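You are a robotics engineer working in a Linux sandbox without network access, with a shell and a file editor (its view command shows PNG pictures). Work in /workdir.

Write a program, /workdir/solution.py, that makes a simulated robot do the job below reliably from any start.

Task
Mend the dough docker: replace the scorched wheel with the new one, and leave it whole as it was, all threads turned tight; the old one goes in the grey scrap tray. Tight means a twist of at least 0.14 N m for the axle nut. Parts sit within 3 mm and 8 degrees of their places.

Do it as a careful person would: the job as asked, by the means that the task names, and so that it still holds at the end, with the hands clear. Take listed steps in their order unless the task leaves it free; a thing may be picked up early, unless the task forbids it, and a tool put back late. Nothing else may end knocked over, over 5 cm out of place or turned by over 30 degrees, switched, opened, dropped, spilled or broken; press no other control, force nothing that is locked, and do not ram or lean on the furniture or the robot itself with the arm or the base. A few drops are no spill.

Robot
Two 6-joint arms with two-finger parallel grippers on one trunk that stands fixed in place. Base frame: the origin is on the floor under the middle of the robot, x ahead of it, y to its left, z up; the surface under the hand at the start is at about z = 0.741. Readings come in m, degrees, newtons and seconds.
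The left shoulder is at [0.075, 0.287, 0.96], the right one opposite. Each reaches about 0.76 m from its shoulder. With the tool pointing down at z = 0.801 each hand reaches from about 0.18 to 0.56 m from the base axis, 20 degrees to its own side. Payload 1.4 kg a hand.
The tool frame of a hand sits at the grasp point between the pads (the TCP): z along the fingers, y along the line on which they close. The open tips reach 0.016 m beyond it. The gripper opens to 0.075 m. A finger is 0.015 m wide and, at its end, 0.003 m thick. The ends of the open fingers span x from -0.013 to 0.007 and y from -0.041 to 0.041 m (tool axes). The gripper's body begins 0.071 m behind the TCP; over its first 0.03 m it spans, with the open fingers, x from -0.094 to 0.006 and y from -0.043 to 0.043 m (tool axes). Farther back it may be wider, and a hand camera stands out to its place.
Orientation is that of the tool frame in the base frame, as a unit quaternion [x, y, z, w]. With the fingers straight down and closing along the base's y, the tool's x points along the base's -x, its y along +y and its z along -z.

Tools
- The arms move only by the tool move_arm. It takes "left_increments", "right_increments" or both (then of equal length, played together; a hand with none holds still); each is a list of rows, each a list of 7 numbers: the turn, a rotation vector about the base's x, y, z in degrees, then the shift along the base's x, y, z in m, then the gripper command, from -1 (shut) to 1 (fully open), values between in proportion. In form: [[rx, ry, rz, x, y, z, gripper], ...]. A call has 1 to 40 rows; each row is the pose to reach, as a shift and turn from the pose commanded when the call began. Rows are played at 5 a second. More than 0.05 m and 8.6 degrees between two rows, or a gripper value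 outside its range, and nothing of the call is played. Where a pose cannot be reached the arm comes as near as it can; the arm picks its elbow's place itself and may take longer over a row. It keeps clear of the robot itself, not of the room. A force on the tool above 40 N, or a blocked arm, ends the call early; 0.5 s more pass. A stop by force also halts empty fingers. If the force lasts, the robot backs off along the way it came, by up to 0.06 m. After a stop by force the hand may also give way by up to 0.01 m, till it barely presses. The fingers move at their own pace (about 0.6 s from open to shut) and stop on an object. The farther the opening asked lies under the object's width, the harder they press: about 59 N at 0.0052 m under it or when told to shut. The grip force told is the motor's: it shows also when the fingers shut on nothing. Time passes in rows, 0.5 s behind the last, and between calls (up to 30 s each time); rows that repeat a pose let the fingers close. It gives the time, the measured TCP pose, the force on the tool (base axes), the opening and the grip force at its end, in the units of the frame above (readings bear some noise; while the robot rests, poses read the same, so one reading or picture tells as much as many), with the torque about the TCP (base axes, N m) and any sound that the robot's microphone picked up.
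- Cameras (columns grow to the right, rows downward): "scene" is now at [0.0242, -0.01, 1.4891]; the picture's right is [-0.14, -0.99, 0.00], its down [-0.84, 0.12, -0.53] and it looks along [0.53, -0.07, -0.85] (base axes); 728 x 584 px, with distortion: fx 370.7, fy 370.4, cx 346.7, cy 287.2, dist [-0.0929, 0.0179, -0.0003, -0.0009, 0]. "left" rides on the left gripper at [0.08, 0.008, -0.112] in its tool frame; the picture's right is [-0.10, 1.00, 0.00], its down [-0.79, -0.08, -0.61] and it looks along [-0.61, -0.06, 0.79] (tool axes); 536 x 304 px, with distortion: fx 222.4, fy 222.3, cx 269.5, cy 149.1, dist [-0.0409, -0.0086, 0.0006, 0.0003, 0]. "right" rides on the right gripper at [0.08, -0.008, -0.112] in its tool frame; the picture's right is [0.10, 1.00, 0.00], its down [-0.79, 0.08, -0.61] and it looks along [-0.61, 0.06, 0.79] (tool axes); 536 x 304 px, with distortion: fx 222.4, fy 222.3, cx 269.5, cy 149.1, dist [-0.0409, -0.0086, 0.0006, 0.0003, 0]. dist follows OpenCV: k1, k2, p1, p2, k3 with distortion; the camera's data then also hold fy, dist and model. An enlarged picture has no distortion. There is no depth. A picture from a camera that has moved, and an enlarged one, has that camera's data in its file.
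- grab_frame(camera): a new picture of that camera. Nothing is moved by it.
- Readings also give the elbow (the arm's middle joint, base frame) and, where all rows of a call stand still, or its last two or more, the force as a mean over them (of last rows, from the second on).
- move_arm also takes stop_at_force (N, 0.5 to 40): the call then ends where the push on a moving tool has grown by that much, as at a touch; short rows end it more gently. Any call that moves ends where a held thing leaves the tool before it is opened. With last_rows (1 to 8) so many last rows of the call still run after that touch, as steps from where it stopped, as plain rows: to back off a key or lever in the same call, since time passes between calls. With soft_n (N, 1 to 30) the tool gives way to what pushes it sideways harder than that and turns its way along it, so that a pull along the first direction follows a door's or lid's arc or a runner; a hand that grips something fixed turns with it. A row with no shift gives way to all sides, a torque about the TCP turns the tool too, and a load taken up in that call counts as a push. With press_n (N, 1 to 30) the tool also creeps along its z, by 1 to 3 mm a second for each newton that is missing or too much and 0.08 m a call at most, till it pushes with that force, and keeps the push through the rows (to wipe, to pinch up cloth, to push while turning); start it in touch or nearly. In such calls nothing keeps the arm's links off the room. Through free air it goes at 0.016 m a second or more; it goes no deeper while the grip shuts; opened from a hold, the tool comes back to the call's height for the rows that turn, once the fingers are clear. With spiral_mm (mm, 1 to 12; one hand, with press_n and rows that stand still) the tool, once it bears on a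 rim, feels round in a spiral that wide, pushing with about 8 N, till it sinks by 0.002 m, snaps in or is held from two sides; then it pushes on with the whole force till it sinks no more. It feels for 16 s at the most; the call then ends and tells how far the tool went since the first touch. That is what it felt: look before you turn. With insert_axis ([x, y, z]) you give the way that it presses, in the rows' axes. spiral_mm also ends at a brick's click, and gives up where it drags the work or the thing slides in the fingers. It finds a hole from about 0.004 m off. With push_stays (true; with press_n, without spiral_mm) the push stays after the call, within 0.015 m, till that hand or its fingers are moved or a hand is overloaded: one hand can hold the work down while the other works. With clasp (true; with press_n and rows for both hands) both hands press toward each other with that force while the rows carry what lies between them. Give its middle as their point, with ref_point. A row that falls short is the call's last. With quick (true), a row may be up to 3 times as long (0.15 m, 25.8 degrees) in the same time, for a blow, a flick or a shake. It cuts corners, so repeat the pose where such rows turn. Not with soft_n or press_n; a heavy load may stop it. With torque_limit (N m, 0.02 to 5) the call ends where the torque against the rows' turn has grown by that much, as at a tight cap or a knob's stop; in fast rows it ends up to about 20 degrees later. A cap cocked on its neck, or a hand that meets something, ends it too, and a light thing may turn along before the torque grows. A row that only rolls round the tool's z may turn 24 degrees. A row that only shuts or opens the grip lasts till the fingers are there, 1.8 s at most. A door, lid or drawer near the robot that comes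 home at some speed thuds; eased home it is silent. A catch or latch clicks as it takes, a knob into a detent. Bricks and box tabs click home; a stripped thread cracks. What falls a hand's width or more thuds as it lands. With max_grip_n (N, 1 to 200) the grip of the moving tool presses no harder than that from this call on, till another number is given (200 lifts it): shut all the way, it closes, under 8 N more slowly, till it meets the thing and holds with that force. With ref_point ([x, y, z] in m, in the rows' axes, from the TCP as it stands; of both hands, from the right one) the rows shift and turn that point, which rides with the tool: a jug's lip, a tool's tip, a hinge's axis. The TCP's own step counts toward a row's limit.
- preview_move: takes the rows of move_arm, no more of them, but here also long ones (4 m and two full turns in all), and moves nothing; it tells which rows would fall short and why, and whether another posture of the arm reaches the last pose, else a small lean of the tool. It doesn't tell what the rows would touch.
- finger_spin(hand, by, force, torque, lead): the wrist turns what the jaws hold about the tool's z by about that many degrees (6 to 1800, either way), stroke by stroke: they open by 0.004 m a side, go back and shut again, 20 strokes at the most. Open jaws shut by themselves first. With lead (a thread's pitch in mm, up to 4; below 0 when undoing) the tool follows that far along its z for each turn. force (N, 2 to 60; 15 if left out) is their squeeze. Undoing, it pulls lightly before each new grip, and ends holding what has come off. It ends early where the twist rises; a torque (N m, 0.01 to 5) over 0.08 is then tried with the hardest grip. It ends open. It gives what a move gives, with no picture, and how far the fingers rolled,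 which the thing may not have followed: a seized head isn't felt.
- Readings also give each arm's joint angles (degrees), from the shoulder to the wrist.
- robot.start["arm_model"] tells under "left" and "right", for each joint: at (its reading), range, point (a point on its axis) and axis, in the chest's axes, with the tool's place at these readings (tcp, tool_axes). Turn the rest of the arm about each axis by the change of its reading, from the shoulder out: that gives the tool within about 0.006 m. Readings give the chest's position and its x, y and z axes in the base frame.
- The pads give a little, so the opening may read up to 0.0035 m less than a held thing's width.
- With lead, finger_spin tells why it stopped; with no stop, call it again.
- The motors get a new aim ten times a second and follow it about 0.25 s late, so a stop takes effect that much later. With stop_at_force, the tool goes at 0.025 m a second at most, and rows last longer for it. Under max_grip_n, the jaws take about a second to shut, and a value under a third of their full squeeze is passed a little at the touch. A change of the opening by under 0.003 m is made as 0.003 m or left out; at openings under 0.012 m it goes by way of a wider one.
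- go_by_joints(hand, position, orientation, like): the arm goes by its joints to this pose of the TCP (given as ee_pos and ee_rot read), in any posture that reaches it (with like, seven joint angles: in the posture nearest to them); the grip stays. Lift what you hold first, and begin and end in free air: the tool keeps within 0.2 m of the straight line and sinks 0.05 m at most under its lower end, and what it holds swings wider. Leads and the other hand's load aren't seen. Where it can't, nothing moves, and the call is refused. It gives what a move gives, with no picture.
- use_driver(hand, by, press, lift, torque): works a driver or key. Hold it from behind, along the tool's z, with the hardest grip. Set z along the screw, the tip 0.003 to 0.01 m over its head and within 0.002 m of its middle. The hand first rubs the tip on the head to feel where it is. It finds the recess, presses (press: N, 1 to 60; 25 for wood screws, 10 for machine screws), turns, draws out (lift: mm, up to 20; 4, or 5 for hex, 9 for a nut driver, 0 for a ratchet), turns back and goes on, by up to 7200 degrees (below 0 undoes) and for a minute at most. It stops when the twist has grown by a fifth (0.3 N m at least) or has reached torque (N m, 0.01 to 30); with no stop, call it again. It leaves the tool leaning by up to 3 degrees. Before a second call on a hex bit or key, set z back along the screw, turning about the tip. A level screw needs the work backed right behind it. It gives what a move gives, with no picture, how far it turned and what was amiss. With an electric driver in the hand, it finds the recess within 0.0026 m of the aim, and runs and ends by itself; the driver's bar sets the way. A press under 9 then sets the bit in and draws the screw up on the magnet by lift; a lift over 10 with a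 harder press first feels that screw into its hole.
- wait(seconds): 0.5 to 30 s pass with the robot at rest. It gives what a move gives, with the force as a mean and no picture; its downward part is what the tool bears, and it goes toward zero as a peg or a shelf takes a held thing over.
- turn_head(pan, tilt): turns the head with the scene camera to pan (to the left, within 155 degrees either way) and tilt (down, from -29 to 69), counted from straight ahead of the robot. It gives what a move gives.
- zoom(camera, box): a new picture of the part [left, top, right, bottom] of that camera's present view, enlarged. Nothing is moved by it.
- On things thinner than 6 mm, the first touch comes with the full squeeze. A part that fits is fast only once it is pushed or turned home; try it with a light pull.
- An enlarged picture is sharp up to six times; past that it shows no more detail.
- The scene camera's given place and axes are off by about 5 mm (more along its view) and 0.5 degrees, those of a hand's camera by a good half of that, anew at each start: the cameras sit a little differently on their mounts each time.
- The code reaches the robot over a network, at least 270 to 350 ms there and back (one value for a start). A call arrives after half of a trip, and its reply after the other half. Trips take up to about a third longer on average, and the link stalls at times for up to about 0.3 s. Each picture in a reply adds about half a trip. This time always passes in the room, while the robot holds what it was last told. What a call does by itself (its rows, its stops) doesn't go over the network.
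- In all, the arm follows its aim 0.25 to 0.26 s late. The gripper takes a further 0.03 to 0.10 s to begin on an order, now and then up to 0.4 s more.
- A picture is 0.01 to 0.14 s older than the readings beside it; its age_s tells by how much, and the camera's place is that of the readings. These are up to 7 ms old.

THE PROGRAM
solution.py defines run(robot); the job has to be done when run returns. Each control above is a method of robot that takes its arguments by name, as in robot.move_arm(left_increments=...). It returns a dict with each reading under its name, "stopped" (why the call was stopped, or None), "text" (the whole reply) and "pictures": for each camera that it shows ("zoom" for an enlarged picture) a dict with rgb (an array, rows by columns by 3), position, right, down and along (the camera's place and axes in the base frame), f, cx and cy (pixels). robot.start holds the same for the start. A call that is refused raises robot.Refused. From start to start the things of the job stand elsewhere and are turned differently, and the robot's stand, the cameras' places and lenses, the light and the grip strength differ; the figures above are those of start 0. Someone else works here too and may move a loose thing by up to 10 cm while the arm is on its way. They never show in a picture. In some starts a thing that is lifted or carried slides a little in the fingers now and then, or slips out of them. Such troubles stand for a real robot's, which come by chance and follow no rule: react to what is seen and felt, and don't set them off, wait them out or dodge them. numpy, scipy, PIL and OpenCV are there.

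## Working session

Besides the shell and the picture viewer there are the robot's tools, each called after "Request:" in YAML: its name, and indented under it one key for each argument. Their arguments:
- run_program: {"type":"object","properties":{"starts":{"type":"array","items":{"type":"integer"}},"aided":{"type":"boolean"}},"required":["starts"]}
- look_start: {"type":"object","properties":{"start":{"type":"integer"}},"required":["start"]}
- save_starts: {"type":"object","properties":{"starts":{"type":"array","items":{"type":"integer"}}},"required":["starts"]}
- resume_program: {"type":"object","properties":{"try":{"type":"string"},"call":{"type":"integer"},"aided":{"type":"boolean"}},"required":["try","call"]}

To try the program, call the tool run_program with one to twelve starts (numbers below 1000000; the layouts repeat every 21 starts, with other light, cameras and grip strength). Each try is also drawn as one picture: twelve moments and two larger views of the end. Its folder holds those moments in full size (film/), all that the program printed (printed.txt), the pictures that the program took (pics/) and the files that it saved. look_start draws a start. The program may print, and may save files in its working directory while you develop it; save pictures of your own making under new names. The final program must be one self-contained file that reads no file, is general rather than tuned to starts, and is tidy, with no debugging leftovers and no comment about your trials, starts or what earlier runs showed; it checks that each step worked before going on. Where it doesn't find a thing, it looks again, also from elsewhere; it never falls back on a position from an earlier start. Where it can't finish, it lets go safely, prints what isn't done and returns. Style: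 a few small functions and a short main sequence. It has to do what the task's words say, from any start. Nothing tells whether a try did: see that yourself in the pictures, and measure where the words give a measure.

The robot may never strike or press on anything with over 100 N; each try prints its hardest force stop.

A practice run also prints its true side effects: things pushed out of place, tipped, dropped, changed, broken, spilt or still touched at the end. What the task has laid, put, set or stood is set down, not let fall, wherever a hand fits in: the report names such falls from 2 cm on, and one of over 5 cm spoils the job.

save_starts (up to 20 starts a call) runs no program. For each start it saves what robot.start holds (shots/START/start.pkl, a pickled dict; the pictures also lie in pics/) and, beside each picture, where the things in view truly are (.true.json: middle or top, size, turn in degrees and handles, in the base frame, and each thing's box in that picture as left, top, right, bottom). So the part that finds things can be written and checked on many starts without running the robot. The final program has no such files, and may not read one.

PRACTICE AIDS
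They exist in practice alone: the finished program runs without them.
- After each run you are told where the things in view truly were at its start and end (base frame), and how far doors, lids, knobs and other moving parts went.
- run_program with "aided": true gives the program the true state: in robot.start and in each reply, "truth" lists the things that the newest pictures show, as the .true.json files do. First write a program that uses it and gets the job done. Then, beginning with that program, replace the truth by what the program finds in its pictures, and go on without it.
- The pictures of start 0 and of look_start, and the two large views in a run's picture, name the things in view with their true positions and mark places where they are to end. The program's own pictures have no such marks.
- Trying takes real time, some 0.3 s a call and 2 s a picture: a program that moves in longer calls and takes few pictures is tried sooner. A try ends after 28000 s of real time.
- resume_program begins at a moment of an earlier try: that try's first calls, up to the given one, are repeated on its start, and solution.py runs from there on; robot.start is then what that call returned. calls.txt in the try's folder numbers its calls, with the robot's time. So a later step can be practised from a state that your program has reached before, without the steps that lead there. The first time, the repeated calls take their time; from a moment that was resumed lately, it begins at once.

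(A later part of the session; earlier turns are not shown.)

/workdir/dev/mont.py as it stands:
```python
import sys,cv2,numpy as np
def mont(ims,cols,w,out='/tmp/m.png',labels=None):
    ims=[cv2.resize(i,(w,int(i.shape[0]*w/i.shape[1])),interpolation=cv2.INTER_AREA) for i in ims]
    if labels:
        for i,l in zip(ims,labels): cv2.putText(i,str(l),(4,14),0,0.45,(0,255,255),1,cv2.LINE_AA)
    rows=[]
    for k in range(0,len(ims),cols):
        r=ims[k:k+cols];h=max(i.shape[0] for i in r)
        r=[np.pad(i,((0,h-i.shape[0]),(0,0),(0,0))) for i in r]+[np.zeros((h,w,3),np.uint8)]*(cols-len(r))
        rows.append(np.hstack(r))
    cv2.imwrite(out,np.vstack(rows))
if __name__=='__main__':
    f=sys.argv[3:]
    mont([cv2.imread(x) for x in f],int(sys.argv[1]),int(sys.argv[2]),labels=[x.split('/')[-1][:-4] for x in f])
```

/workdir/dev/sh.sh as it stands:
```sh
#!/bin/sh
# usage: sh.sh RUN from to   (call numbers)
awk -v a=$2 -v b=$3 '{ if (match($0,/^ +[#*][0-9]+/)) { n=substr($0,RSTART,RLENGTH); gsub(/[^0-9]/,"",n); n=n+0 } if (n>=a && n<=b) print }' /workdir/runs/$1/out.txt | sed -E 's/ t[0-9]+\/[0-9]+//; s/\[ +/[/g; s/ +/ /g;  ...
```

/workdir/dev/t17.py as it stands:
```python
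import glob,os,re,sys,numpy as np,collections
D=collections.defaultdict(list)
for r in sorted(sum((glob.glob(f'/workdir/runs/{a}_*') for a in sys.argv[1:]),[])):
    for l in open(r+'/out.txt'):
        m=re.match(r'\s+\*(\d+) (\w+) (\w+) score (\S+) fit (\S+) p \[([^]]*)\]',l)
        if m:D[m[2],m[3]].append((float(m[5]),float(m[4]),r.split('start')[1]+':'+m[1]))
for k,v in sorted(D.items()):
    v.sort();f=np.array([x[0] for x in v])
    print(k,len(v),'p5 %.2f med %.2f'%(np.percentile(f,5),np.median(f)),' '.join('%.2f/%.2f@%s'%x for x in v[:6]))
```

View /workdir/runs/029_start59/film.png

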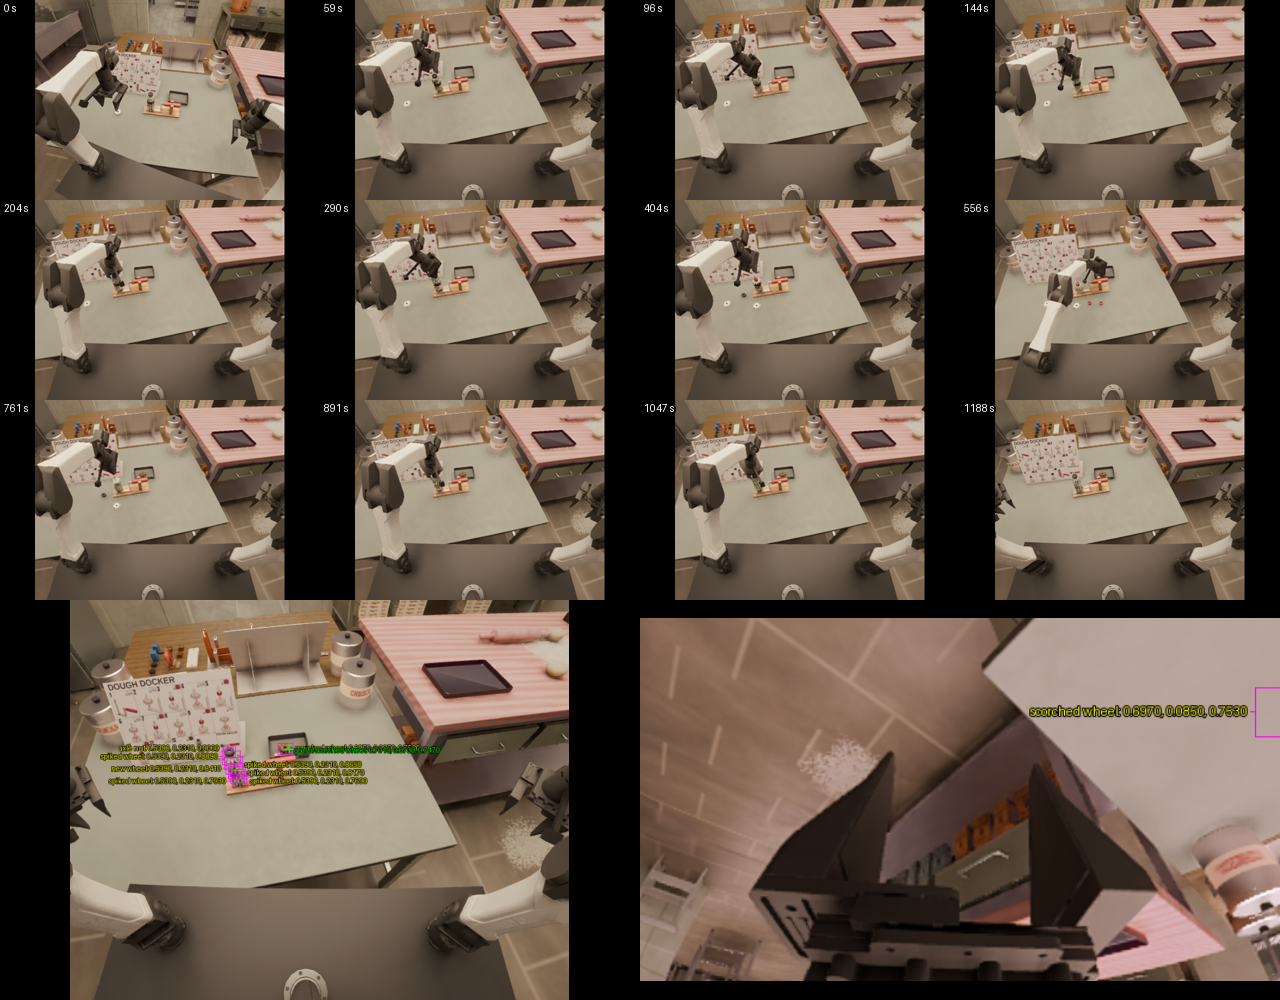

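```bash
cd /workdir/dev; python3 t17.py 028 | grep see_held; ./sh.sh 029_start57 525 645 200
```

```text
('see_held', 'nut') 24 p5 0.70 med 0.76 0.70/0.69@50:527 0.70/0.70@59:509 0.71/0.71@59:512 0.71/0.72@45:784 0.71/0.72@50:512 0.73/0.70@46:488
('see_held', 'spacer') 44 p5 0.82 med 0.84 0.81/0.76@61:398 0.82/0.73@61:481 0.82/0.74@45:364 0.82/0.75@57:442 0.82/0.76@45:359 0.82/0.76@45:452
('see_held', 'wheel') 71 p5 0.67 med 0.75 0.66/0.63@44:416 0.67/0.57@61:437 0.67/0.58@44:412 0.67/0.62@57:482 0.67/0.63@44:494 0.68/0.62@50:478
 #525 l lower p [417.1 311.8 940.2] lag [0.4 -1.1 2.7] h1 F [3.2 -0.7 0.2] Mz 0.06 w 30.4 
 #526 l lower p [418.3 311.5 939.5] lag [-0.9 -1.8 -0.6] h2 F [-2.6 0.0 1.3] Mz -0.04 w 30.3 
 #527 l lower p [418.8 311.5 939.7] lag [-1.4 -1.8 -3.3] h1 F [2.2 0.8 5.2] Mz 0.01 w 30.3 
 #528 l lower p [419.5 310.8 939.5] lag [-2.1 -1.1 -5.6] h1 F [0.2 1.1 4.5] Mz -0.06 w 30.3 
 #529 l lower p [421.2 311.7 939.1] lag [-3.8 -2.0 -7.7] h1 F [0.3 -0.2 6.4] Mz -0.02 w 30.3 
 #530 l lower p [421.1 311.7 939.4] lag [-3.7 -2.0 -5.0] h1 F [-0.3 -0.1 3.2] Mz 0.02 w 30.3 
 #531 l slide_on p [420.9 311.2 939.4] lag [-3.5 -1.5 -5.0] h1 F [-2.0 0.2 2.8] Mz -0.04 w 30.3 
 #532 l lower p [420.8 312.1 939.2] lag [-7.3 -2.9 -8.8] h1 F [-2.4 -0.4 3.5] Mz 0.01 w 30.3 
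 #533 l lower p [420.5 312.6 939.6] lag [-7.0 -3.4 -6.2] h1 F [-0.2 0.1 0.6] Mz 0.09 w 30.3 
 #534 l slide_on p [420.6 311.2 939.5] lag [-7.1 -2.0 -6.1] h1 F [0.7 0.1 3.9] Mz -0.03 w 30.3 
 #535 l lower p [419.7 311.2 939.2] lag [-9.8 -2.4 -9.8] h1 F [2.2 2.1 4.5] Mz -0.05 w 30.3 
 #536 l lower p [419.7 311.1 939.2] lag [-9.8 -2.3 -6.8] h1 F [0.8 0.9 3.3] Mz 0.02 w 30.3 
 #537 l rise p [409.7 309.9 953.2] lag [0.2 -1.1 5.8] h2 F [-0.8 0.7 -1.6] Mz -0.06 w 30.3 
 #538 l travel p [417.2 310.9 945.5] lag [-0.2 -0.1 1.3] h2 F [-0.1 0.2 0.4] Mz -0.03 w 30.3 
 *539 see_held nut score 0.32 fit 0.24 p [427.1 311.7 938.3] tilt [-0.9 -2.0] yaw 40
 *539 see_held nut score 0.31 fit 0.23 p [434.1 311.3 934.2] tilt [-2.7 -0.3] yaw 64
 *540 see_axle wheel score 0.41 fit 0.56 p [422.7 312.5 892.1] tilt [0.4 -0.0] yaw -134
 *540 see_axle wheel score 0.45 fit 0.56 p [422.7 312.5 892.1] tilt [0.4 -0.0] yaw -134
 lean [3.9 -0.2 0.0] p [423.0 312.4 892.1]
 #541 l lower p [416.4 312.2 941.6] lag [-1.1 -0.2 1.2] h2 F [-0.8 -0.1 -0.1] Mz -0.01 w 30.3 
 #542 l lower p [416.3 312.4 939.7] lag [-1.9 -0.4 -0.9] h2 F [2.7 0.1 2.5] Mz 0.03 w 30.3 
 #543 l lower p [417.8 311.2 939.6] lag [-4.3 0.7 -4.8] h2 F [3.5 1.2 2.5] Mz -0.12 w 30.3 
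 #544 l lower p [418.5 311.4 939.4] lag [-5.0 0.5 -7.1] h2 F [0.7 0.6 6.4] Mz -0.02 w 30.3 
 #545 l lower p [418.5 311.7 939.5] lag [-5.0 0.2 -4.2] h2 F [-1.2 -0.2 2.1] Mz -0.01 w 30.3 
 #546 l slide_on p [418.6 311.6 939.5] lag [-5.1 0.3 -4.2] h2 F [-0.4 1.0 1.1] Mz 0.01 w 30.3 
 #547 l lower p [418.4 311.4 939.4] lag [-8.0 1.1 -8.1] h2 F [-0.5 0.1 1.1] Mz 0.00 w 30.3 
 #548 l lower p [418.3 312.8 939.5] lag [-7.9 -0.3 -5.2] h2 F [-1.9 -1.0 -0.3] Mz 0.04 w 30.3 
 #549 l slide_on p [418.5 311.9 939.4] lag [-8.1 0.6 -5.1] h1 F [1.8 0.2 1.5] Mz -0.02 w 30.3 
 #550 l lower p [418.1 313.1 939.0] lag [-10.8 -0.3 -8.7] h2 F [-2.2 -0.9 4.1] Mz -0.04 w 30.3 
 #551 l lower p [418.0 313.2 939.4] lag [-10.7 -0.4 -6.1] h2 F [-0.2 -0.9 1.4] Mz 0.02 w 30.3 
 #552 l rise p [407.5 312.6 953.9] lag [-0.2 0.2 5.7] h2 F [-1.8 -0.5 -1.7] Mz 0.02 w 30.3 
 #553 l travel p [417.4 312.2 947.6] lag [0.0 0.1 -0.2] h2 F [0.9 1.1 1.3] Mz -0.01 w 30.3 
 *554 see_held nut score 0.34 fit 0.30 p [429.8 312.9 932.5] tilt [-0.7 1.4] yaw -0
 *554 see_held nut score 0.34 fit 0.30 p [429.9 312.8 932.4] tilt [-1.0 1.7] yaw 36
 *555 see_axle wheel score 0.43 fit 0.57 p [422.6 312.7 892.4] tilt [0.1 -0.1] yaw -133
 *555 see_axle wheel score 0.47 fit 0.57 p [422.6 312.7 892.4] tilt [0.1 -0.1] yaw -133
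 lean [3.8 -0.3 0.0] p [422.7 312.6 892.4]
 #556 l lower p [418.9 313.1 942.9] lag [0.6 -0.2 0.5] h2 F [0.3 -0.2 1.9] Mz 0.00 w 30.3 
 #557 l lower p [419.1 311.5 939.5] lag [0.7 0.8 -0.1] h2 F [-1.1 0.3 1.1] Mz -0.03 w 30.3 
 #558 l lower p [420.3 312.3 939.3] lag [-0.4 1.0 -3.9] h2 F [-0.2 -0.4 5.3] Mz -0.06 w 30.3 
 #559 l lower p [420.5 311.9 939.3] lag [-0.6 1.4 -6.4] h2 F [1.6 0.8 6.4] Mz -0.07 w 30.3 
 #560 l lower p [421.5 312.5 939.1] lag [-1.6 0.8 -8.7] h2 F [-1.0 0.5 8.0] Mz -0.07 w 30.3 
 #561 l lower p [421.4 312.6 939.3] lag [-1.5 0.7 -5.9] h2 F [-2.6 -0.2 4.4] Mz -0.02 w 30.3 
 #562 l slide_on p [421.5 312.9 939.3] lag [-1.6 0.4 -5.9] h2 F [-1.4 0.0 4.0] Mz -0.01 w 30.3 
 #563 l lower p [421.3 312.9 939.0] lag [-3.8 0.0 -9.6] h2 F [-2.3 -0.8 5.8] Mz 0.01 w 30.3 
 #564 l lower p [421.3 312.8 939.2] lag [-3.8 0.1 -6.8] h2 F [-2.9 0.6 3.1] Mz 0.05 w 30.3 
 #565 l slide_on p [421.6 312.4 939.2] lag [-4.1 0.5 -6.8] h1 F [-1.1 0.4 4.6] Mz -0.06 w 30.3 
 #566 l lower p [421.4 312.2 938.9] lag [-6.3 0.9 -10.5] h2 F [-3.6 1.7 7.9] Mz -0.05 w 30.3 
 #567 l lower p [421.3 312.3 939.2] lag [-6.2 0.8 -7.8] h1 F [-1.1 0.6 4.1] Mz -0.03 w 30.3 
 #568 l rise p [415.2 312.2 954.1] lag [-0.1 0.9 5.7] h2 F [1.1 0.6 -1.2] Mz -0.02 w 30.3 
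PRINT Snag: the nut caught on the axle.
 #569 l travel p [417.4 312.7 946.0] lag [-0.2 -0.2 1.6] h2 F [2.2 -0.5 0.7] Mz 0.03 w 30.3 
 *570 see_held nut score 0.32 fit 0.23 p [430.5 313.3 936.6] tilt [-1.0 0.4] yaw 33
 *570 see_held nut score 0.28 fit 0.22 p [427.5 313.7 938.5] tilt [-0.1 -1.9] yaw 29
 *571 see_axle wheel score 0.41 fit 0.58 p [423.7 313.1 892.3] tilt [0.1 -0.7] yaw -133
 *571 see_axle wheel score 0.44 fit 0.58 p [423.7 313.1 892.3] tilt [0.1 -0.7] yaw -133
 lean [3.1 -0.4 0.0] p [423.8 312.4 892.3]
 #572 l lower p [417.8 311.8 940.8] lag [0.3 0.8 2.7] h2 F [3.6 0.4 2.1] Mz -0.02 w 30.3 
 #573 l lower p [418.4 311.5 939.5] lag [0.1 1.5 -0.0] h2 F [1.0 0.3 1.2] Mz -0.02 w 30.3 
 #574 l lower p [419.1 311.8 939.5] lag [-0.7 2.0 -4.0] h2 F [-0.8 0.8 4.5] Mz -0.02 w 30.3 
 #575 l lower p [419.6 311.9 939.3] lag [-1.2 1.9 -6.3] h2 F [-0.8 0.4 6.2] Mz -0.05 w 30.3 
 #576 l lower p [420.9 312.4 939.1] lag [-2.5 1.4 -8.6] h2 F [0.1 0.3 6.3] Mz -0.04 w 30.3 
 #577 l lower p [420.9 312.2 939.2] lag [-2.5 1.6 -5.7] h2 F [-1.1 0.2 4.8] Mz -0.03 w 30.3 
 #578 l slide_on p [421.2 312.7 939.2] lag [-2.8 1.1 -5.7] h2 F [-2.9 0.9 3.1] Mz -0.02 w 30.3 
 #579 l lower p [421.2 312.0 939.1] lag [-5.7 1.3 -9.6] h1 F [-0.1 0.7 4.0] Mz -0.05 w 30.3 
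 #580 l lower p [421.2 312.4 939.2] lag [-5.7 0.9 -6.7] h2 F [-1.4 0.6 1.7] Mz 0.03 w 30.3 
 #581 l slide_on p [421.0 312.9 939.2] lag [-5.5 0.4 -6.7] h1 F [3.0 0.1 3.3] Mz -0.01 w 30.3 
 #582 l lower p [421.1 313.0 938.9] lag [-8.3 -0.3 -10.4] h1 F [0.3 0.8 5.5] Mz -0.02 w 30.3 
 #583 l lower p [421.0 312.6 939.1] lag [-8.2 0.1 -7.6] h1 F [-0.8 -0.1 3.2] Mz 0.02 w 30.3 
 #584 l rise p [414.2 311.6 941.3] lag [-1.4 1.1 18.4] h2 F [1.5 -1.0 -10.4] Mz 0.00 w 30.3 
 #585 l travel p [415.8 311.7 940.7] lag [2.5 0.5 6.8] h2 F [2.8 0.8 0.3] Mz -0.01 w 30.1 
 *586 see_held nut score 0.35 fit 0.30 p [429.4 311.9 923.4] tilt [0.8 1.8] yaw 1
 *586 see_held nut score 0.37 fit 0.26 p [427.6 311.9 923.0] tilt [4.5 3.0] yaw 9
 *587 see_axle wheel score 0.35 fit 0.54 p [421.4 311.7 892.6] tilt [-1.0 -0.5] yaw -133
 *587 see_axle wheel score 0.42 fit 0.54 p [421.4 311.7 892.6] tilt [-1.0 -0.5] yaw -133
 lean [2.6 0.6 0.0] p [420.6 311.3 892.6]
 *588 see_held nut score 0.35 fit 0.27 p [427.1 312.0 922.9] tilt [5.4 2.4] yaw 10
 *588 see_held nut score 0.36 fit 0.25 p [430.4 311.9 921.1] tilt [4.1 0.1] yaw 10
 *589 see_axle wheel score 0.40 fit 0.53 p [420.6 311.3 892.5] tilt [0.0 0.0] yaw -133
 *589 see_axle wheel score 0.42 fit 0.53 p [420.6 311.3 892.5] tilt [0.0 0.0] yaw -133
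 lean [2.6 0.5 0.0] p [420.6 311.3 892.5]
 *590 see_held nut score 0.34 fit 0.29 p [426.4 311.4 924.4] tilt [2.9 1.1] yaw 2
 *590 see_held nut score 0.36 fit 0.25 p [426.2 312.3 923.5] tilt [7.3 -1.9] yaw 9
 *591 see_axle wheel score 0.40 fit 0.54 p [420.6 311.3 892.6] tilt [0.0 0.0] yaw -133
 *591 see_axle wheel score 0.42 fit 0.54 p [420.6 311.3 892.5] tilt [0.0 0.0] yaw -133
 lean [2.6 0.5 0.0] p [420.6 311.3 892.6]
 *592 see_held nut score 0.34 fit 0.26 p [425.4 312.1 923.8] tilt [6.4 1.1] yaw 9
 *592 see_held nut score 0.36 fit 0.27 p [427.4 312.0 922.8] tilt [5.3 2.3] yaw 10
 *593 see_axle wheel score 0.41 fit 0.54 p [420.6 311.3 892.6] tilt [-0.0 0.0] yaw -133
 *593 see_axle wheel score 0.43 fit 0.54 p [420.6 311.3 892.6] tilt [-0.0 0.0] yaw -133
 lean [2.7 0.5 0.0] p [420.6 311.3 892.6]
 *594 see_held nut score 0.35 fit 0.26 p [424.6 311.8 925.1] tilt [4.9 0.3] yaw 6
 *594 see_held nut score 0.36 fit 0.30 p [425.7 311.9 923.8] tilt [6.2 1.0] yaw 8
 *595 see_axle wheel score 0.42 fit 0.54 p [420.6 311.3 892.6] tilt [0.0 0.0] yaw -133
 *595 see_axle wheel score 0.43 fit 0.54 p [420.6 311.3 892.6] tilt [0.0 0.0] yaw -133
 lean [2.7 0.5 0.0] p [420.6 311.4 892.6]
 #596 l lower p [414.9 310.6 940.8] lag [-0.3 1.5 -2.6] h2 F [1.6 0.0 0.6] Mz -0.03 w 30.1 
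 #597 l lower p [415.8 310.8 940.4] lag [-1.2 1.3 -4.7] h2 F [0.6 0.5 1.3] Mz -0.02 w 30.1 
 #598 l lower p [417.8 311.0 939.9] lag [-3.2 1.1 -6.7] h2 F [0.3 0.5 3.8] Mz -0.08 w 30.1 
 #599 l lower p [417.7 311.0 940.2] lag [-3.1 1.1 -4.0] h2 F [-0.3 0.9 2.1] Mz -0.06 w 30.1 
 #600 l slide_on p [417.2 311.4 940.4] lag [-2.6 0.7 -4.2] h2 F [-0.2 0.0 1.5] Mz -0.02 w 30.1 
 #601 l lower p [417.0 311.1 940.3] lag [-6.5 0.7 -8.1] h2 F [1.7 0.2 1.8] Mz -0.01 w 30.1 
 #602 l lower p [416.7 311.9 940.6] lag [-6.2 -0.1 -5.4] h2 F [0.1 -0.1 -1.2] Mz 0.06 w 30.1 
 #603 l slide_on p [416.9 310.9 940.0] lag [-6.4 0.9 -4.8] h2 F [1.3 1.4 0.9] Mz 0.02 w 30.1 
 #604 l lower p [416.2 312.5 939.7] lag [-9.6 -0.4 -8.5] h2 F [-2.4 -0.9 0.3] Mz -0.02 w 30.1 
 #605 l lower p [415.6 311.4 940.2] lag [-9.0 0.7 -6.0] h2 F [1.3 -0.3 -0.3] Mz 0.00 w 30.1 
 #606 l rise p [407.7 310.3 958.5] lag [-1.1 1.8 1.5] h2 F [-1.8 0.2 -2.0] Mz -0.04 w 30.1 
 #607 l travel p [416.3 311.1 953.0] lag [-1.3 0.1 -5.2] h2 F [0.1 -0.5 0.8] Mz 0.00 w 30.1 
 *608 see_held nut score 0.30 fit 0.25 p [427.3 311.2 938.4] tilt [2.2 -2.1] yaw 4
 *608 see_held nut score 0.31 fit 0.25 p [427.3 311.2 938.4] tilt [2.2 -2.0] yaw 4
 *609 see_axle wheel score 0.47 fit 0.64 p [422.5 311.4 892.0] tilt [0.9 0.5] yaw -133
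 lean [3.2 -0.4 0.0] p [423.5 312.0 892.1]
 #610 l lower p [418.4 311.2 945.5] lag [0.1 0.9 2.0] h1 F [-1.0 0.2 0.0] Mz 0.00 w 30.1 
 #611 l lower p [420.5 312.5 945.1] lag [-0.5 0.3 -1.6] h2 F [-1.3 -0.6 0.4] Mz 0.00 w 30.1 
 #612 l lower p [420.5 312.5 945.1] lag [-0.5 0.3 -4.1] h2 F [-1.2 0.2 2.2] Mz 0.01 w 30.1 
 #613 l lower p [419.9 313.0 940.2] lag [0.1 -0.2 -1.7] h2 F [-0.4 -0.1 0.0] Mz 0.01 w 30.1 
 #614 l lower p [421.4 311.7 940.2] lag [-1.4 -0.0 -5.7] h2 F [-0.9 0.9 6.1] Mz 0.00 w 30.1 
 #615 l lower p [421.2 312.7 940.2] lag [-1.2 -1.0 -8.2] h2 F [1.9 0.6 5.2] Mz 0.04 w 30.1 
 #616 l lower p [421.2 312.0 940.1] lag [-1.2 -0.3 -5.1] h2 F [-2.7 0.0 3.0] Mz -0.02 w 30.1 
 #617 l slide_on p [421.2 312.4 940.1] lag [-1.2 -0.7 -5.1] h2 F [-1.6 0.3 3.5] Mz 0.02 w 30.1 
 #618 l lower p [421.1 311.8 939.9] lag [-2.4 -0.6 -8.9] h2 F [-1.3 0.2 6.8] Mz 0.00 w 30.1 
 #619 l lower p [421.1 311.8 940.1] lag [-2.4 -0.6 -6.1] h2 F [-2.2 0.7 3.5] Mz -0.03 w 30.1 
 #620 l slide_on p [421.1 311.9 940.1] lag [-2.4 -0.7 -6.1] h1 F [-0.3 0.2 3.5] Mz 0.00 w 30.1 
 #621 l lower p [421.2 311.7 939.6] lag [-3.7 -0.6 -9.6] h1 F [-0.5 0.6 7.9] Mz -0.06 w 30.1 
 #622 l lower p [421.2 311.5 940.1] lag [-3.7 -0.4 -7.1] h2 F [0.4 0.4 2.9] Mz -0.01 w 30.1 
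 #623 l rise p [414.6 310.9 942.0] lag [2.9 0.2 17.6] h2 F [-0.3 -0.1 -9.7] Mz -0.04 w 30.1 
PRINT Snag: the nut caught on the axle.
 #624 l travel p [416.2 311.9 941.2] lag [1.7 -0.1 6.2] h2 F [1.1 -0.4 -0.7] Mz 0.01 w 30.1 
 *625 see_held nut score 0.36 fit 0.30 p [424.8 312.1 925.1] tilt [5.5 0.3] yaw 8
 *625 see_held nut score 0.36 fit 0.27 p [427.2 312.3 923.7] tilt [4.3 0.3] yaw 9
 *626 see_axle wheel score 0.40 fit 0.54 p [421.0 312.3 892.7] tilt [-0.4 -0.1] yaw -134
 *626 see_axle wheel score 0.40 fit 0.54 p [420.9 312.2 892.7] tilt [-0.4 -0.1] yaw -134
 lean [3.1 0.1 0.0] p [420.6 312.2 892.7]
 #627 l settle p [414.6 310.7 941.3] lag [2.1 1.5 1.4] h2 F [1.2 0.0 0.0] Mz -0.03 w 30.1 
 #628 l settle p [414.6 311.6 941.1] lag [2.5 1.9 1.6] h2 F [-0.5 -0.4 -1.2] Mz 0.00 w 30.1 
 *629 see_held nut score 0.32 fit 0.29 p [428.1 311.7 924.6] tilt [-0.6 -0.5] yaw 34
 *629 see_held nut score 0.34 fit 0.34 p [429.1 312.2 924.6] tilt [-1.7 -1.0] yaw 42
 *630 see_axle wheel score 0.40 fit 0.53 p [419.6 312.0 893.0] tilt [-0.4 -0.1] yaw -134
 *630 see_axle wheel score 0.42 fit 0.53 p [419.6 312.0 893.0] tilt [-0.4 -0.1] yaw -134
 lean [3.0 0.5 0.0] p [419.3 311.9 892.9]
 #631 l lower p [416.1 311.1 941.1] lag [0.4 2.8 -2.4] h2 F [-2.3 -0.9 -2.4] Mz -0.03 w 30.1 
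 #632 l lower p [417.2 312.6 940.8] lag [-0.7 1.3 -4.6] h2 F [3.8 0.4 2.5] Mz 0.01 w 30.1 
 #633 l lower p [418.1 312.2 940.4] lag [-1.6 1.7 -6.7] h2 F [1.4 0.6 3.9] Mz -0.03 w 30.1 
 #634 l lower p [418.0 312.1 940.7] lag [-1.5 1.8 -4.0] h2 F [0.7 0.1 0.9] Mz -0.01 w 30.1 
 #635 l slide_on p [417.6 312.5 940.8] lag [-1.1 1.4 -4.1] h2 F [-0.1 0.5 -1.0] Mz -0.02 w 30.1 
 #636 l lower p [417.4 311.7 940.5] lag [-4.8 1.5 -7.8] h2 F [0.2 -0.1 0.4] Mz -0.04 w 30.1 
 #637 l lower p [417.2 311.6 940.7] lag [-4.6 1.6 -5.0] h2 F [-0.4 -0.7 -1.3] Mz -0.01 w 30.1 
 #638 l slide_on p [417.7 312.5 940.7] lag [-5.1 0.7 -5.0] h1 F [1.4 0.0 -0.2] Mz 0.01 w 30.1 
 #639 l lower p [417.1 313.3 940.7] lag [-8.5 -0.8 -9.0] h2 F [3.7 1.5 1.7] Mz -0.07 w 30.1 
 #640 l lower p [417.2 312.0 940.7] lag [-8.6 0.5 -6.0] h1 F [0.9 -0.9 0.8] Mz -0.03 w 30.1 
 #641 l rise p [411.0 312.7 963.8] lag [0.0 0.0 0.0] h2 F [0.6 0.6 -0.3] Mz -0.01 w 0.0 ['stopped in row 5 (left hand): the held thing left the tool; the commanded pose is now the measured one']
PRINT Snag: the nut slipped out of the fingers.
 #642 l open p [411.1 312.6 963.7] lag [-0.1 0.1 0.1] h2 F [0.8 0.6 -0.2] Mz -0.01 w 16.0 
 TRUE axle nut 0.435 0.311 0.917 y72 t0
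 #643 l travel p [413.3 311.6 954.1] lag [0.3 0.2 -1.9] h2 F [0.5 0.5 0.0] Mz 0.03 w 47.9 
 *644 see_axle wheel score 0.39 fit 0.52 p [422.5 311.7 891.8] tilt [0.4 0.0] yaw -134
 *644 see_axle wheel score 0.41 fit 0.52 p [422.5 311.7 891.8] tilt [0.4 0.0] yaw -134
 *645 see_axle wheel score 0.38 fit 0.50 p [422.5 311.7 891.7] tilt [0.7 -0.0] yaw -134
 *645 see_axle wheel score 0.42 fit 0.51 p [422.5 311.7 891.8] tilt [0.7 -0.1] yaw -134
```

```bash
cd /workdir/dev; ./sh.sh 029_start63 194 203 300; echo; ./sh.sh 029_start45 254 282 220; cat kv.py pv.py
```

```text
 *194 see_axle wheel score 0.36 fit 0.48 p [500.3 30.3 861.5] tilt [-1.4 -1.0] yaw 57
 *194 see_axle wheel score 0.42 fit 0.48 p [500.3 30.3 861.5] tilt [-1.4 -1.0] yaw 57
 *194 see_axle wheel score 0.50 fit 0.63 p [500.4 30.2 861.5] tilt [-1.2 -1.2] yaw 57
 lean [2.7 5.0 0.0] p [498.6 28.4 861.4]
 *194 lift_over spacer score 0.83 fit 0.87 p [498.6 28.4 873.4] tilt [0.2 0.1] yaw 57
 *194 lift_over spacer score 0.83 fit 0.87 p [498.6 28.4 873.3] tilt [0.2 0.1] yaw 57
 lift 0.02
 #195 l settle p [490.8 33.8 892.3] lag [1.3 -1.1 -0.6] h-33 F [0.4 -0.1 0.5] Mz 0.00 w 40.1 
 #196 l lower p [492.7 32.8 888.4] lag [0.8 -1.2 -0.7] h-34 F [1.8 -0.8 1.0] Mz -0.02 w 40.1 
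 #197 l lower p [493.3 31.9 888.0] lag [-0.4 -0.5 -3.0] h-34 F [-0.2 0.5 -0.1] Mz 0.00 w 40.1 
 #198 l lower p [492.9 32.1 882.6] lag [0.0 -0.7 -0.1] h-33 F [-2.5 0.6 0.7] Mz 0.01 w 40.1 
 #199 l shut_on p [493.7 30.2 885.5] lag [0.0 0.0 0.0] h-33 F [0.9 -1.4 1.9] Mz 0.02 w 24.1 ['stopped in row 1 (left hand): the held thing left the tool; the commanded pose is now the measured one']
PRINT Snag: the left arm was stopped on its way.
 #200 l open p [493.7 30.4 885.5] lag [0.0 -0.2 0.0] h-33 F [0.2 -0.9 0.8] Mz 0.02 w 40.1 
 #201 l travel p [492.3 31.9 939.8] lag [-0.2 0.8 5.3] h-34 F [0.3 0.4 -0.9] Mz -0.02 w 40.1 
 *202 see_axle wheel score 0.40 fit 0.47 p [498.1 27.6 862.3] tilt [-0.2 0.2] yaw 57
 *202 see_axle wheel score 0.42 fit 0.48 p [498.1 27.6 862.4] tilt [-0.2 0.2] yaw 57
 *202 see_axle wheel score 0.52 fit 0.60 p [498.2 27.4 862.2] tilt [0.1 -0.2] yaw 57
 lean [2.6 4.9 0.0] p [498.3 27.2 862.2]
 *202 lift_over spacer score 0.82 fit 0.85 p [498.3 27.2 874.3] tilt [0.1 0.1] yaw 57
 *202 lift_over spacer score 0.81 fit 0.85 p [498.4 27.2 874.3] tilt [0.1 0.0] yaw 57
 lift 0.19
 #203 l settle p [491.8 31.9 897.6] lag [0.1 -0.4 -4.9] h-33 F [0.6 -0.8 0.1] Mz 0.00 w 40.1 

 #254 l rise p [494.4 115.8 937.1] lag [1.7 0.3 7.6] h-24 F [0.8 -0.5 -2.1] Mz -0.05 w 52.8 
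== 7 scrap () call 254 t482 real 1704s cpu 56s
 way way_into_tray wheel ('left', '[415.8 -207.9 741.9]', 'swing 0', 30, '[11.8 30.0]')
 #256 l travel p [388.7 -161.7 940.8] lag [-1.1 -4.0 3.9] h-55 F [-5.2 7.2 -2.3] Mz -0.04 w 52.8 
 #257 l travel p [411.1 -200.7 805.0] lag [0.5 -1.0 -1.3] h-56 F [-3.1 4.3 -1.2] Mz 0.02 w 52.8 
 *258 see_tray tray score 0.72 fit 0.63 p [406.5 -217.1 743.2] tilt [-2.9 -3.2] yaw 127
 way way_into_tray wheel ('left', '[406.5 -217.1 742.3]', 'swing 0', 30, '[11.4 30.0]')
 #260 l travel p [402.8 -209.6 806.4] lag [-0.4 -1.3 -2.3] h-57 F [0.9 -0.9 -0.7] Mz -0.04 w 52.8 
 *261 see_tray tray score 0.65 fit 0.63 p [412.1 -226.2 740.1] tilt [-3.2 -3.0] yaw 126
 #262 l rise p [380.8 -165.9 937.5] lag [1.6 -1.0 7.2] h-57 F [-0.2 -0.1 -0.4] Mz 0.04 w 52.8 
 #263 l step_aside p [272.6 480.1 997.5] lag [-2.6 -0.1 2.5] h40 F [-2.2 -2.4 -3.1] Mz 0.02 w 52.8 
 TRUE spacer 0.389 -0.023 0.739 y-104 t0; scorched wheel 0.272 0.462 0.988 y-24 t24
 *266 find_tray tray score 0.95 fit 0.95 p [434.2 -233.8 732.3] tilt [-0.0 0.1] yaw 126
PRINT Snag: the tray was not where it had been.
 way way_into_tray wheel ('left', '[416.7 -209.4 742.2]', 'swing 0', 30, '[11.8 30.0]')
 #268 l travel p [393.7 -162.3 946.8] lag [-5.2 -1.0 -2.1] h-55 F [2.4 -3.1 0.3] Mz 0.01 w 52.8 
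 #269 l travel p [414.4 -201.3 803.9] lag [-1.9 -2.0 0.1] h-56 F [-1.0 1.3 0.7] Mz -0.03 w 52.8 
 *270 see_tray tray score 0.69 fit 0.71 p [428.6 -252.8 734.1] tilt [0.9 0.7] yaw 128
 way way_into_tray wheel ('left', '[410.0 -229.2 746.3]', 'swing 6', 38, '[11.8 30.0]')
 #272 l rise p [389.1 -161.8 940.1] lag [-0.2 -1.0 4.6] h-55 F [3.1 -2.9 0.7] Mz -0.02 w 52.8 
 #273 l travel p [390.6 -205.8 944.5] lag [1.5 -0.0 0.2] h-51 F [3.6 -6.6 0.9] Mz -0.04 w 52.8 
 #274 l travel p [402.4 -221.7 810.3] lag [1.7 -0.1 -2.8] h-51 F [-1.4 -0.7 1.5] Mz 0.04 w 52.8 
 *275 see_tray tray score 0.92 fit 0.65 p [414.3 -229.4 738.7] tilt [1.6 1.6] yaw 126
 way way_into_tray wheel ('left', '[405.5 -217.3 742.3]', 'swing 0', 30, '[10.2 30.0]')
 #277 l rise p [391.5 -204.8 933.3] lag [0.4 -1.0 11.4] h-51 F [1.8 -0.9 -0.5] Mz 0.01 w 52.8 
 #278 l travel p [374.2 -169.6 936.1] lag [3.2 -1.4 8.6] h-57 F [-4.1 4.9 -2.5] Mz 0.05 w 52.8 
 #279 l travel p [401.0 -209.9 803.6] lag [0.4 -1.1 0.5] h-57 F [-3.2 3.7 -0.6] Mz -0.03 w 52.8 
 *280 see_tray tray score 0.72 fit 0.65 p [411.3 -222.9 739.1] tilt [-1.1 0.2] yaw 128
 #282 l settle p [395.5 -201.9 770.2] lag [3.0 -2.6 8.7] h-57 F [5.3 -8.2 -2.1] Mz 0.04 w 52.8 
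"""load kept pictures; big overlays"""
import sys,pickle,cv2,numpy as np
sys.path.insert(0,'/workdir/dev')
from prog import *
from mont import mont
np.set_printoptions(precision=1,suppress=True,linewidth=250,floatmode='fixed')
def load(run,n):
    d=pickle.load(open(f'/workdir/runs/{run}/kept/{int(n):04d}.pkl','rb'));d['rgb']=cv2.imread(f'/workdir/runs/{run}/kept/{int(n):04d}.png')[:,:,::-1].copy()
    for t in d['notes']:
        for k in('start','end','others'):t[k]=[Thing(*x) for x in t[k]]
    if d['notes']:d.update(d['notes'][0]['cam'])
    return d
def big(pic,things,others=(),W=780,dots=True,pad=12):
    P,*_=visible_outline(pic,things,others);uv=project(pic,P);lo=np.maximum(uv.min(0)-pad,0).astype(int);hi=(uv.max(0)+pad).astype(int)
    im=pic['rgb'][lo[1]:hi[1],lo[0]:hi[0],::-1];s=W/max(im.shape[:2]);im=cv2.resize(im,None,fx=s,fy=s,interpolation=cv2.INTER_CUBIC)
    if dots:
        for u in (uv-lo+.5)*s-.5:cv2.circle(im,tuple(int(x*16) for x in u),14,(0,255,0),-1,cv2.LINE_AA,4)
    return np.pad(im,((0,W-im.shape[0]),(0,W-im.shape[1]),(0,0)))
if __name__=='__main__':
    ims=[]
    for n in sys.argv[2:]:
        n,*k=n.split(':');p=load(sys.argv[1],n);t=p['notes'][int(k[0]) if k else 0];p.update(t['cam']);ims+=[big(p,t['end'],t['others'])]
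        if len(sys.argv)==3:ims+=[big(p,t['end'],t['others'],dots=False)]
    mont(ims,min(len(ims),3),780 if len(ims)<3 else 520)
def raw(run,n):
    import glob,json
    f=glob.glob(f'/workdir/runs/{run}/pics/{int(n):03d}_*.png')[0];d=json.load(open(f[:-4]+'.json'))
    d={k:np.array(v) if isinstance(v,list) else v for k,v in d.items()};d['rgb']=cv2.imread(f)[:,:,::-1].copy();return d
import sys,cv2,glob
from mont import mont
ims=[]
for a in sys.argv[2:]:
    f=glob.glob(f'/workdir/runs/{sys.argv[1]}/pics/{int(a):03d}_*.png')[0];im=cv2.imread(f);s=520/max(im.shape[:2]);im=cv2.resize(im,None,fx=s,fy=s)
    import numpy as np
    im=np.pad(im,((0,521-im.shape[0]),(0,521-im.shape[1]),(0,0)))[:520,:520].copy();cv2.putText(im,a,(5,20),0,.7,(0,255,255),2);ims.append(im)
mont(ims,min(3,len(ims)),520)
```

```bash
cd /workdir/dev; diff -r src_028 src | head -250; grep -h "see_held nut" ../runs/029*/out.txt | cut -c1-110| awk 'NR%2==1' | head -30; python3 kv.py 029_start57 539
```

```text
diff -r src_028/a_vision.py src/a_vision.py
76c76
< SPIKES = [((18 * np.cos(a), 18 * np.sin(a), z), (26.8 * np.cos(a), 26.8 * np.sin(a), z), 2.6, 1.2)
---
> SPIKES = [((18 * np.cos(a), 18 * np.sin(a), z), (26.75 * np.cos(a), 26.75 * np.sin(a), z), 2.6, 1.2)
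128c128
<     """The two flanks of a cone as seen from the eye."""
---
>     """The two flanks of a cone as seen from the eye, and its tip if it tapers."""
137c137,139
<     return [line_points(a + ra * u, b + rb * u, 1.3) for u in (front - side, front + side)]
---
>     tip = b - np.sign(along - norm(b - a)) * rb * unit(across)
>     flanks = [line_points(a + ra * u, b + rb * u, 1.3) for u in (front - side, front + side)]
>     return flanks + [line_points(tip - .3 * side, tip + .3 * side, 1)] * (rb < ra)
205,206c207,209
<         image = cv2.GaussianBlur(np.sqrt(pic['rgb'].astype(np.float32) + 4), (0, 0), blur)
<         gx, gy = (cv2.Sobel(image, -1, dx, 1 - dx) * (blur / 8) for dx in (1, 0))
---
>         image = cv2.GaussianBlur(pic['rgb'].astype(np.float32), (0, 0), blur)
>         gain = blur / 16 / np.sqrt(cv2.GaussianBlur(image, (0, 0), 8) + 4)
>         gx, gy = (cv2.Sobel(image, -1, dx, 1 - dx) * gain for dx in (1, 0))
diff -r src_028/b_arm.py src/b_arm.py
130c130,131
<         for _ in range(40):
---
>         stalled = False
>         for _ in range(60):
134,135c135,139
<             self.go(self.aim_for(at_height(p, z - np.clip(z - p[2], .002, .004)), R))
<             if z - self.p[2] < MM and self.p[2] - self.aim[0][2] > .006:
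---
>             if not stalled:
>                 self.go(self.aim_for(at_height(p, z - np.clip(z - p[2], .002, .004)), R))
>             elif z - self.aim[0][2] < .0065:
>                 self.go((self.aim[0] - .0025 * UP, self.aim[1]))
>             else:
136a141,142
>             stalled = z - self.p[2] < MM
>         self.go((self.aim[0] + .003 * UP, self.aim[1]))
141,143c147
<         if not self.grips(kind):
<             self.open(HOLDS[kind].gap)
<             raise Snag(f'the fingers missed the {kind}')
---
>         return self.grips(kind)
179c183
<         if fit > .7:
---
>         if fit > .62:
diff -r src_028/d_find.py src/d_find.py
5c5
< SEEN = {'stack': .46, 'wheel': .47, 'spacer': .6, 'nut': .58}     # least agreement of an outline with the edges
---
> SEEN = {'stack': .43, 'wheel': .44, 'spacer': .6, 'nut': .58}     # least agreement of an outline with the edges
170c170
<         if fit > .62 or score < .2:
---
>         if fit > .58 or score < .2:
213c213
<     if score < .6 or wall_shade(pic, tray) > .7:
---
>     if score < .55 or wall_shade(pic, tray) > .7:
226c226
<         if score > .38:
---
>         if score > .35:
diff -r src_028/e_work.py src/e_work.py
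14,18c14,23
<     if not arm.settle(*hand_pose(part.kind, part.p, heading, pitch)):
<         raise Snag(f'the fingers did not get round the {part.kind}')
<     arm.shut_on(part.kind)
<     arm.hold(part)
<     arm.held, arm.pitch = arm.held.moved(arm.held.p * [0, -1, 0]), pitch
---
>     """Take hold of a part; fingers that miss it may have met what is under it, and try a little higher."""
>     for guess in (part, part.moved(.003 * UP)):
>         p, R = hand_pose(part.kind, guess.p, heading, pitch)
>         if arm.settle(p, R) and arm.shut_on(part.kind):
>             arm.hold(guess)
>             arm.held, arm.pitch = arm.held.moved(arm.held.p * [0, -1, 0]), pitch
>             return
>         arm.open(HOLDS[part.kind].gap)
>         arm.go((p + .02 * UP, R), step=.008)
>     raise Snag(f'the fingers missed the {part.kind}')
122,123c127,129
<         if norm(shift) < .012:
<             set_down(bench, SCRAP, way._replace(p=way.p + shift), TRAY_GAP)
---
>         way = way._replace(p=way.p + shift)
>         if norm(shift) < .012 and way.arm.can_reach(hand_pose('wheel', *way[1:])):
>             set_down(bench, SCRAP, way, TRAY_GAP)
174,177c180,183
< def slide_on(bench, seat):
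<     """Bring the hole of the part in the hand over the axle and lower it to a seat (a function of the axle)."""
<     arm, kind = bench.arm, bench.arm.held.kind
<     heading, over = arm.heading(bench.axle.p), (HOLDS[kind].base + 14) * MM
---
> def line_up(bench, heading):
>     """Bring the part in the hand upright over the axle, looking at both until they agree."""
>     arm = bench.arm
>     over = (HOLDS[arm.held.kind].base + 14) * MM
184,191d189
<             break
<         arm.settle(*carry_pose(arm, bench.axle.p + over * UP, heading))
<     p, R = carry_pose(arm, at_height(bench.axle.p, seat(bench.axle).p[2]), heading)
<     for radius in (0, .002, .003, .004):
<         if radius:
<             arm.go(*((arm.aim[0] + radius * turn(UP * a)[0], arm.aim[1]) for a in range(0, 361, 40)), arm.aim)
<         arm.lower(p, R)
<         if arm.p[2] < p[2] + .003:
193,194c191,208
<     rise(bench, arm, bench.cruise, step=.006)
<     raise Snag(f'the {kind} caught on the axle')
---
>         arm.settle(*carry_pose(arm, bench.axle.p + over * UP, heading))
> 
> 
> def slide_on(bench, seat):
>     """Lower the part in the hand to a seat (a function of the axle); where it catches, stir it and try beside."""
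>     arm, heading = bench.arm, bench.arm.heading(bench.axle.p)
>     for beside in (0, -.002, .002):
>         line_up(bench, heading)
>         target = at_height(bench.axle.p, seat(bench.axle).p[2]) + turn(UP * heading) @ [beside, 0, 0]
>         p, R = carry_pose(arm, target, heading)
>         for radius in (0, .002, .004):
>             if radius:
>                 arm.go(*((arm.aim[0] + radius * turn(UP * a)[0], arm.aim[1]) for a in range(0, 361, 40)), arm.aim)
>             arm.lower(p, R)
>             if arm.p[2] < p[2] + .003:
>                 return
>         rise(bench, arm, bench.cruise, step=.006)
>     raise Snag(f'the {arm.held.kind} caught on the axle')
224c238,239
<     arm.shut_on('nut', squeeze)
---
>     if not arm.shut_on('nut', squeeze):
>         raise Snag('the fingers missed the nut')
260,261c275,277
<         spin_nut(bench, 1, 4 if before < NUT_FREE - MM else 2)
<         if NUT_FREE - MM < bench.nut < before + .3 * MM:
---
>         nearly = before > NUT_FREE - MM
>         spin_nut(bench, 1, 6 if nearly else 4)
>         if nearly and NUT_FREE - MM < bench.nut < before + 1.2 * MM:
280c296
<     while stalls < 3:
---
>     for _ in range(16):
284c300,301
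<         if bench.nut < NUT_TIGHT + .4 * MM:
---
>         stalls = stalls + 1 if len(twists) < 4 or bench.nut > before - .5 * MM else 0
>         if bench.nut < NUT_TIGHT + (1.3 if stalls else .4) * MM:
286c303,304
<         stalls += bench.nut > before - .5 * MM
---
>         if stalls == 3:
>             break
318c336
<     if abs(bench.nut - NUT_TIGHT) > MM:
---
>     if abs(bench.nut - NUT_TIGHT) > 1.3 * MM:
  *535 see_held nut score 0.72 fit 0.69 p [499.2 114.0 924.0] tilt [-0.4  0.2] yaw 13
  *595 see_held nut score 0.81 fit 0.80 p [494.6 118.9 930.0] tilt [ 0.2 -0.3] yaw 30
  *533 see_held nut score 0.69 fit 0.70 p [454.6 268.4 938.5] tilt [-0.1  0.1] yaw -1
  *521 see_held nut score 0.30 fit 0.28 p [425.5 313.2 935.2] tilt [-4.5  3.1] yaw 43
  *539 see_held nut score 0.31 fit 0.23 p [434.1 311.3 934.2] tilt [-2.7 -0.3] yaw 64
  *554 see_held nut score 0.34 fit 0.30 p [429.9 312.8 932.4] tilt [-1.0  1.7] yaw 36
  *570 see_held nut score 0.28 fit 0.22 p [427.5 313.7 938.5] tilt [-0.1 -1.9] yaw 29
  *586 see_held nut score 0.37 fit 0.26 p [427.6 311.9 923.0] tilt [4.5 3.0] yaw 9
  *588 see_held nut score 0.36 fit 0.25 p [430.4 311.9 921.1] tilt [4.1 0.1] yaw 10
  *590 see_held nut score 0.36 fit 0.25 p [426.2 312.3 923.5] tilt [ 7.3 -1.9] yaw 9
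  *592 see_held nut score 0.36 fit 0.27 p [427.4 312.0 922.8] tilt [5.3 2.3] yaw 10
  *594 see_held nut score 0.36 fit 0.30 p [425.7 311.9 923.8] tilt [6.2 1.0] yaw 8
  *608 see_held nut score 0.31 fit 0.25 p [427.3 311.2 938.4] tilt [ 2.2 -2.0] yaw 4
  *625 see_held nut score 0.36 fit 0.27 p [427.2 312.3 923.7] tilt [4.3 0.3] yaw 9
  *629 see_held nut score 0.34 fit 0.34 p [429.1 312.2 924.6] tilt [-1.7 -1.0] yaw 42
  *520 see_held nut score 0.67 fit 0.71 p [532.3 231.0 940.8] tilt [0.3 0.2] yaw -11
  *572 see_held nut score 0.72 fit 0.73 p [496.6  28.0 928.9] tilt [-0.1  0.1] yaw 31
  *583 see_held nut score 0.80 fit 0.76 p [500.7  37.6 937.8] tilt [0.4 0.1] yaw 21
  *590 see_held nut score 0.78 fit 0.76 p [501.6  33.4 935.1] tilt [-0.0  0.0] yaw 21
  *579 see_held nut score 0.77 fit 0.79 p [501.4  77.1 941.0] tilt [-0.0  0.3] yaw 26
  *541 see_held nut score 0.64 fit 0.66 p [499.5 116.9 924.0] tilt [ 0.7 -0.0] yaw 46
  *565 see_held nut score 0.68 fit 0.74 p [535.6 133.6 927.1] tilt [-1.3  0.5] yaw 19
```

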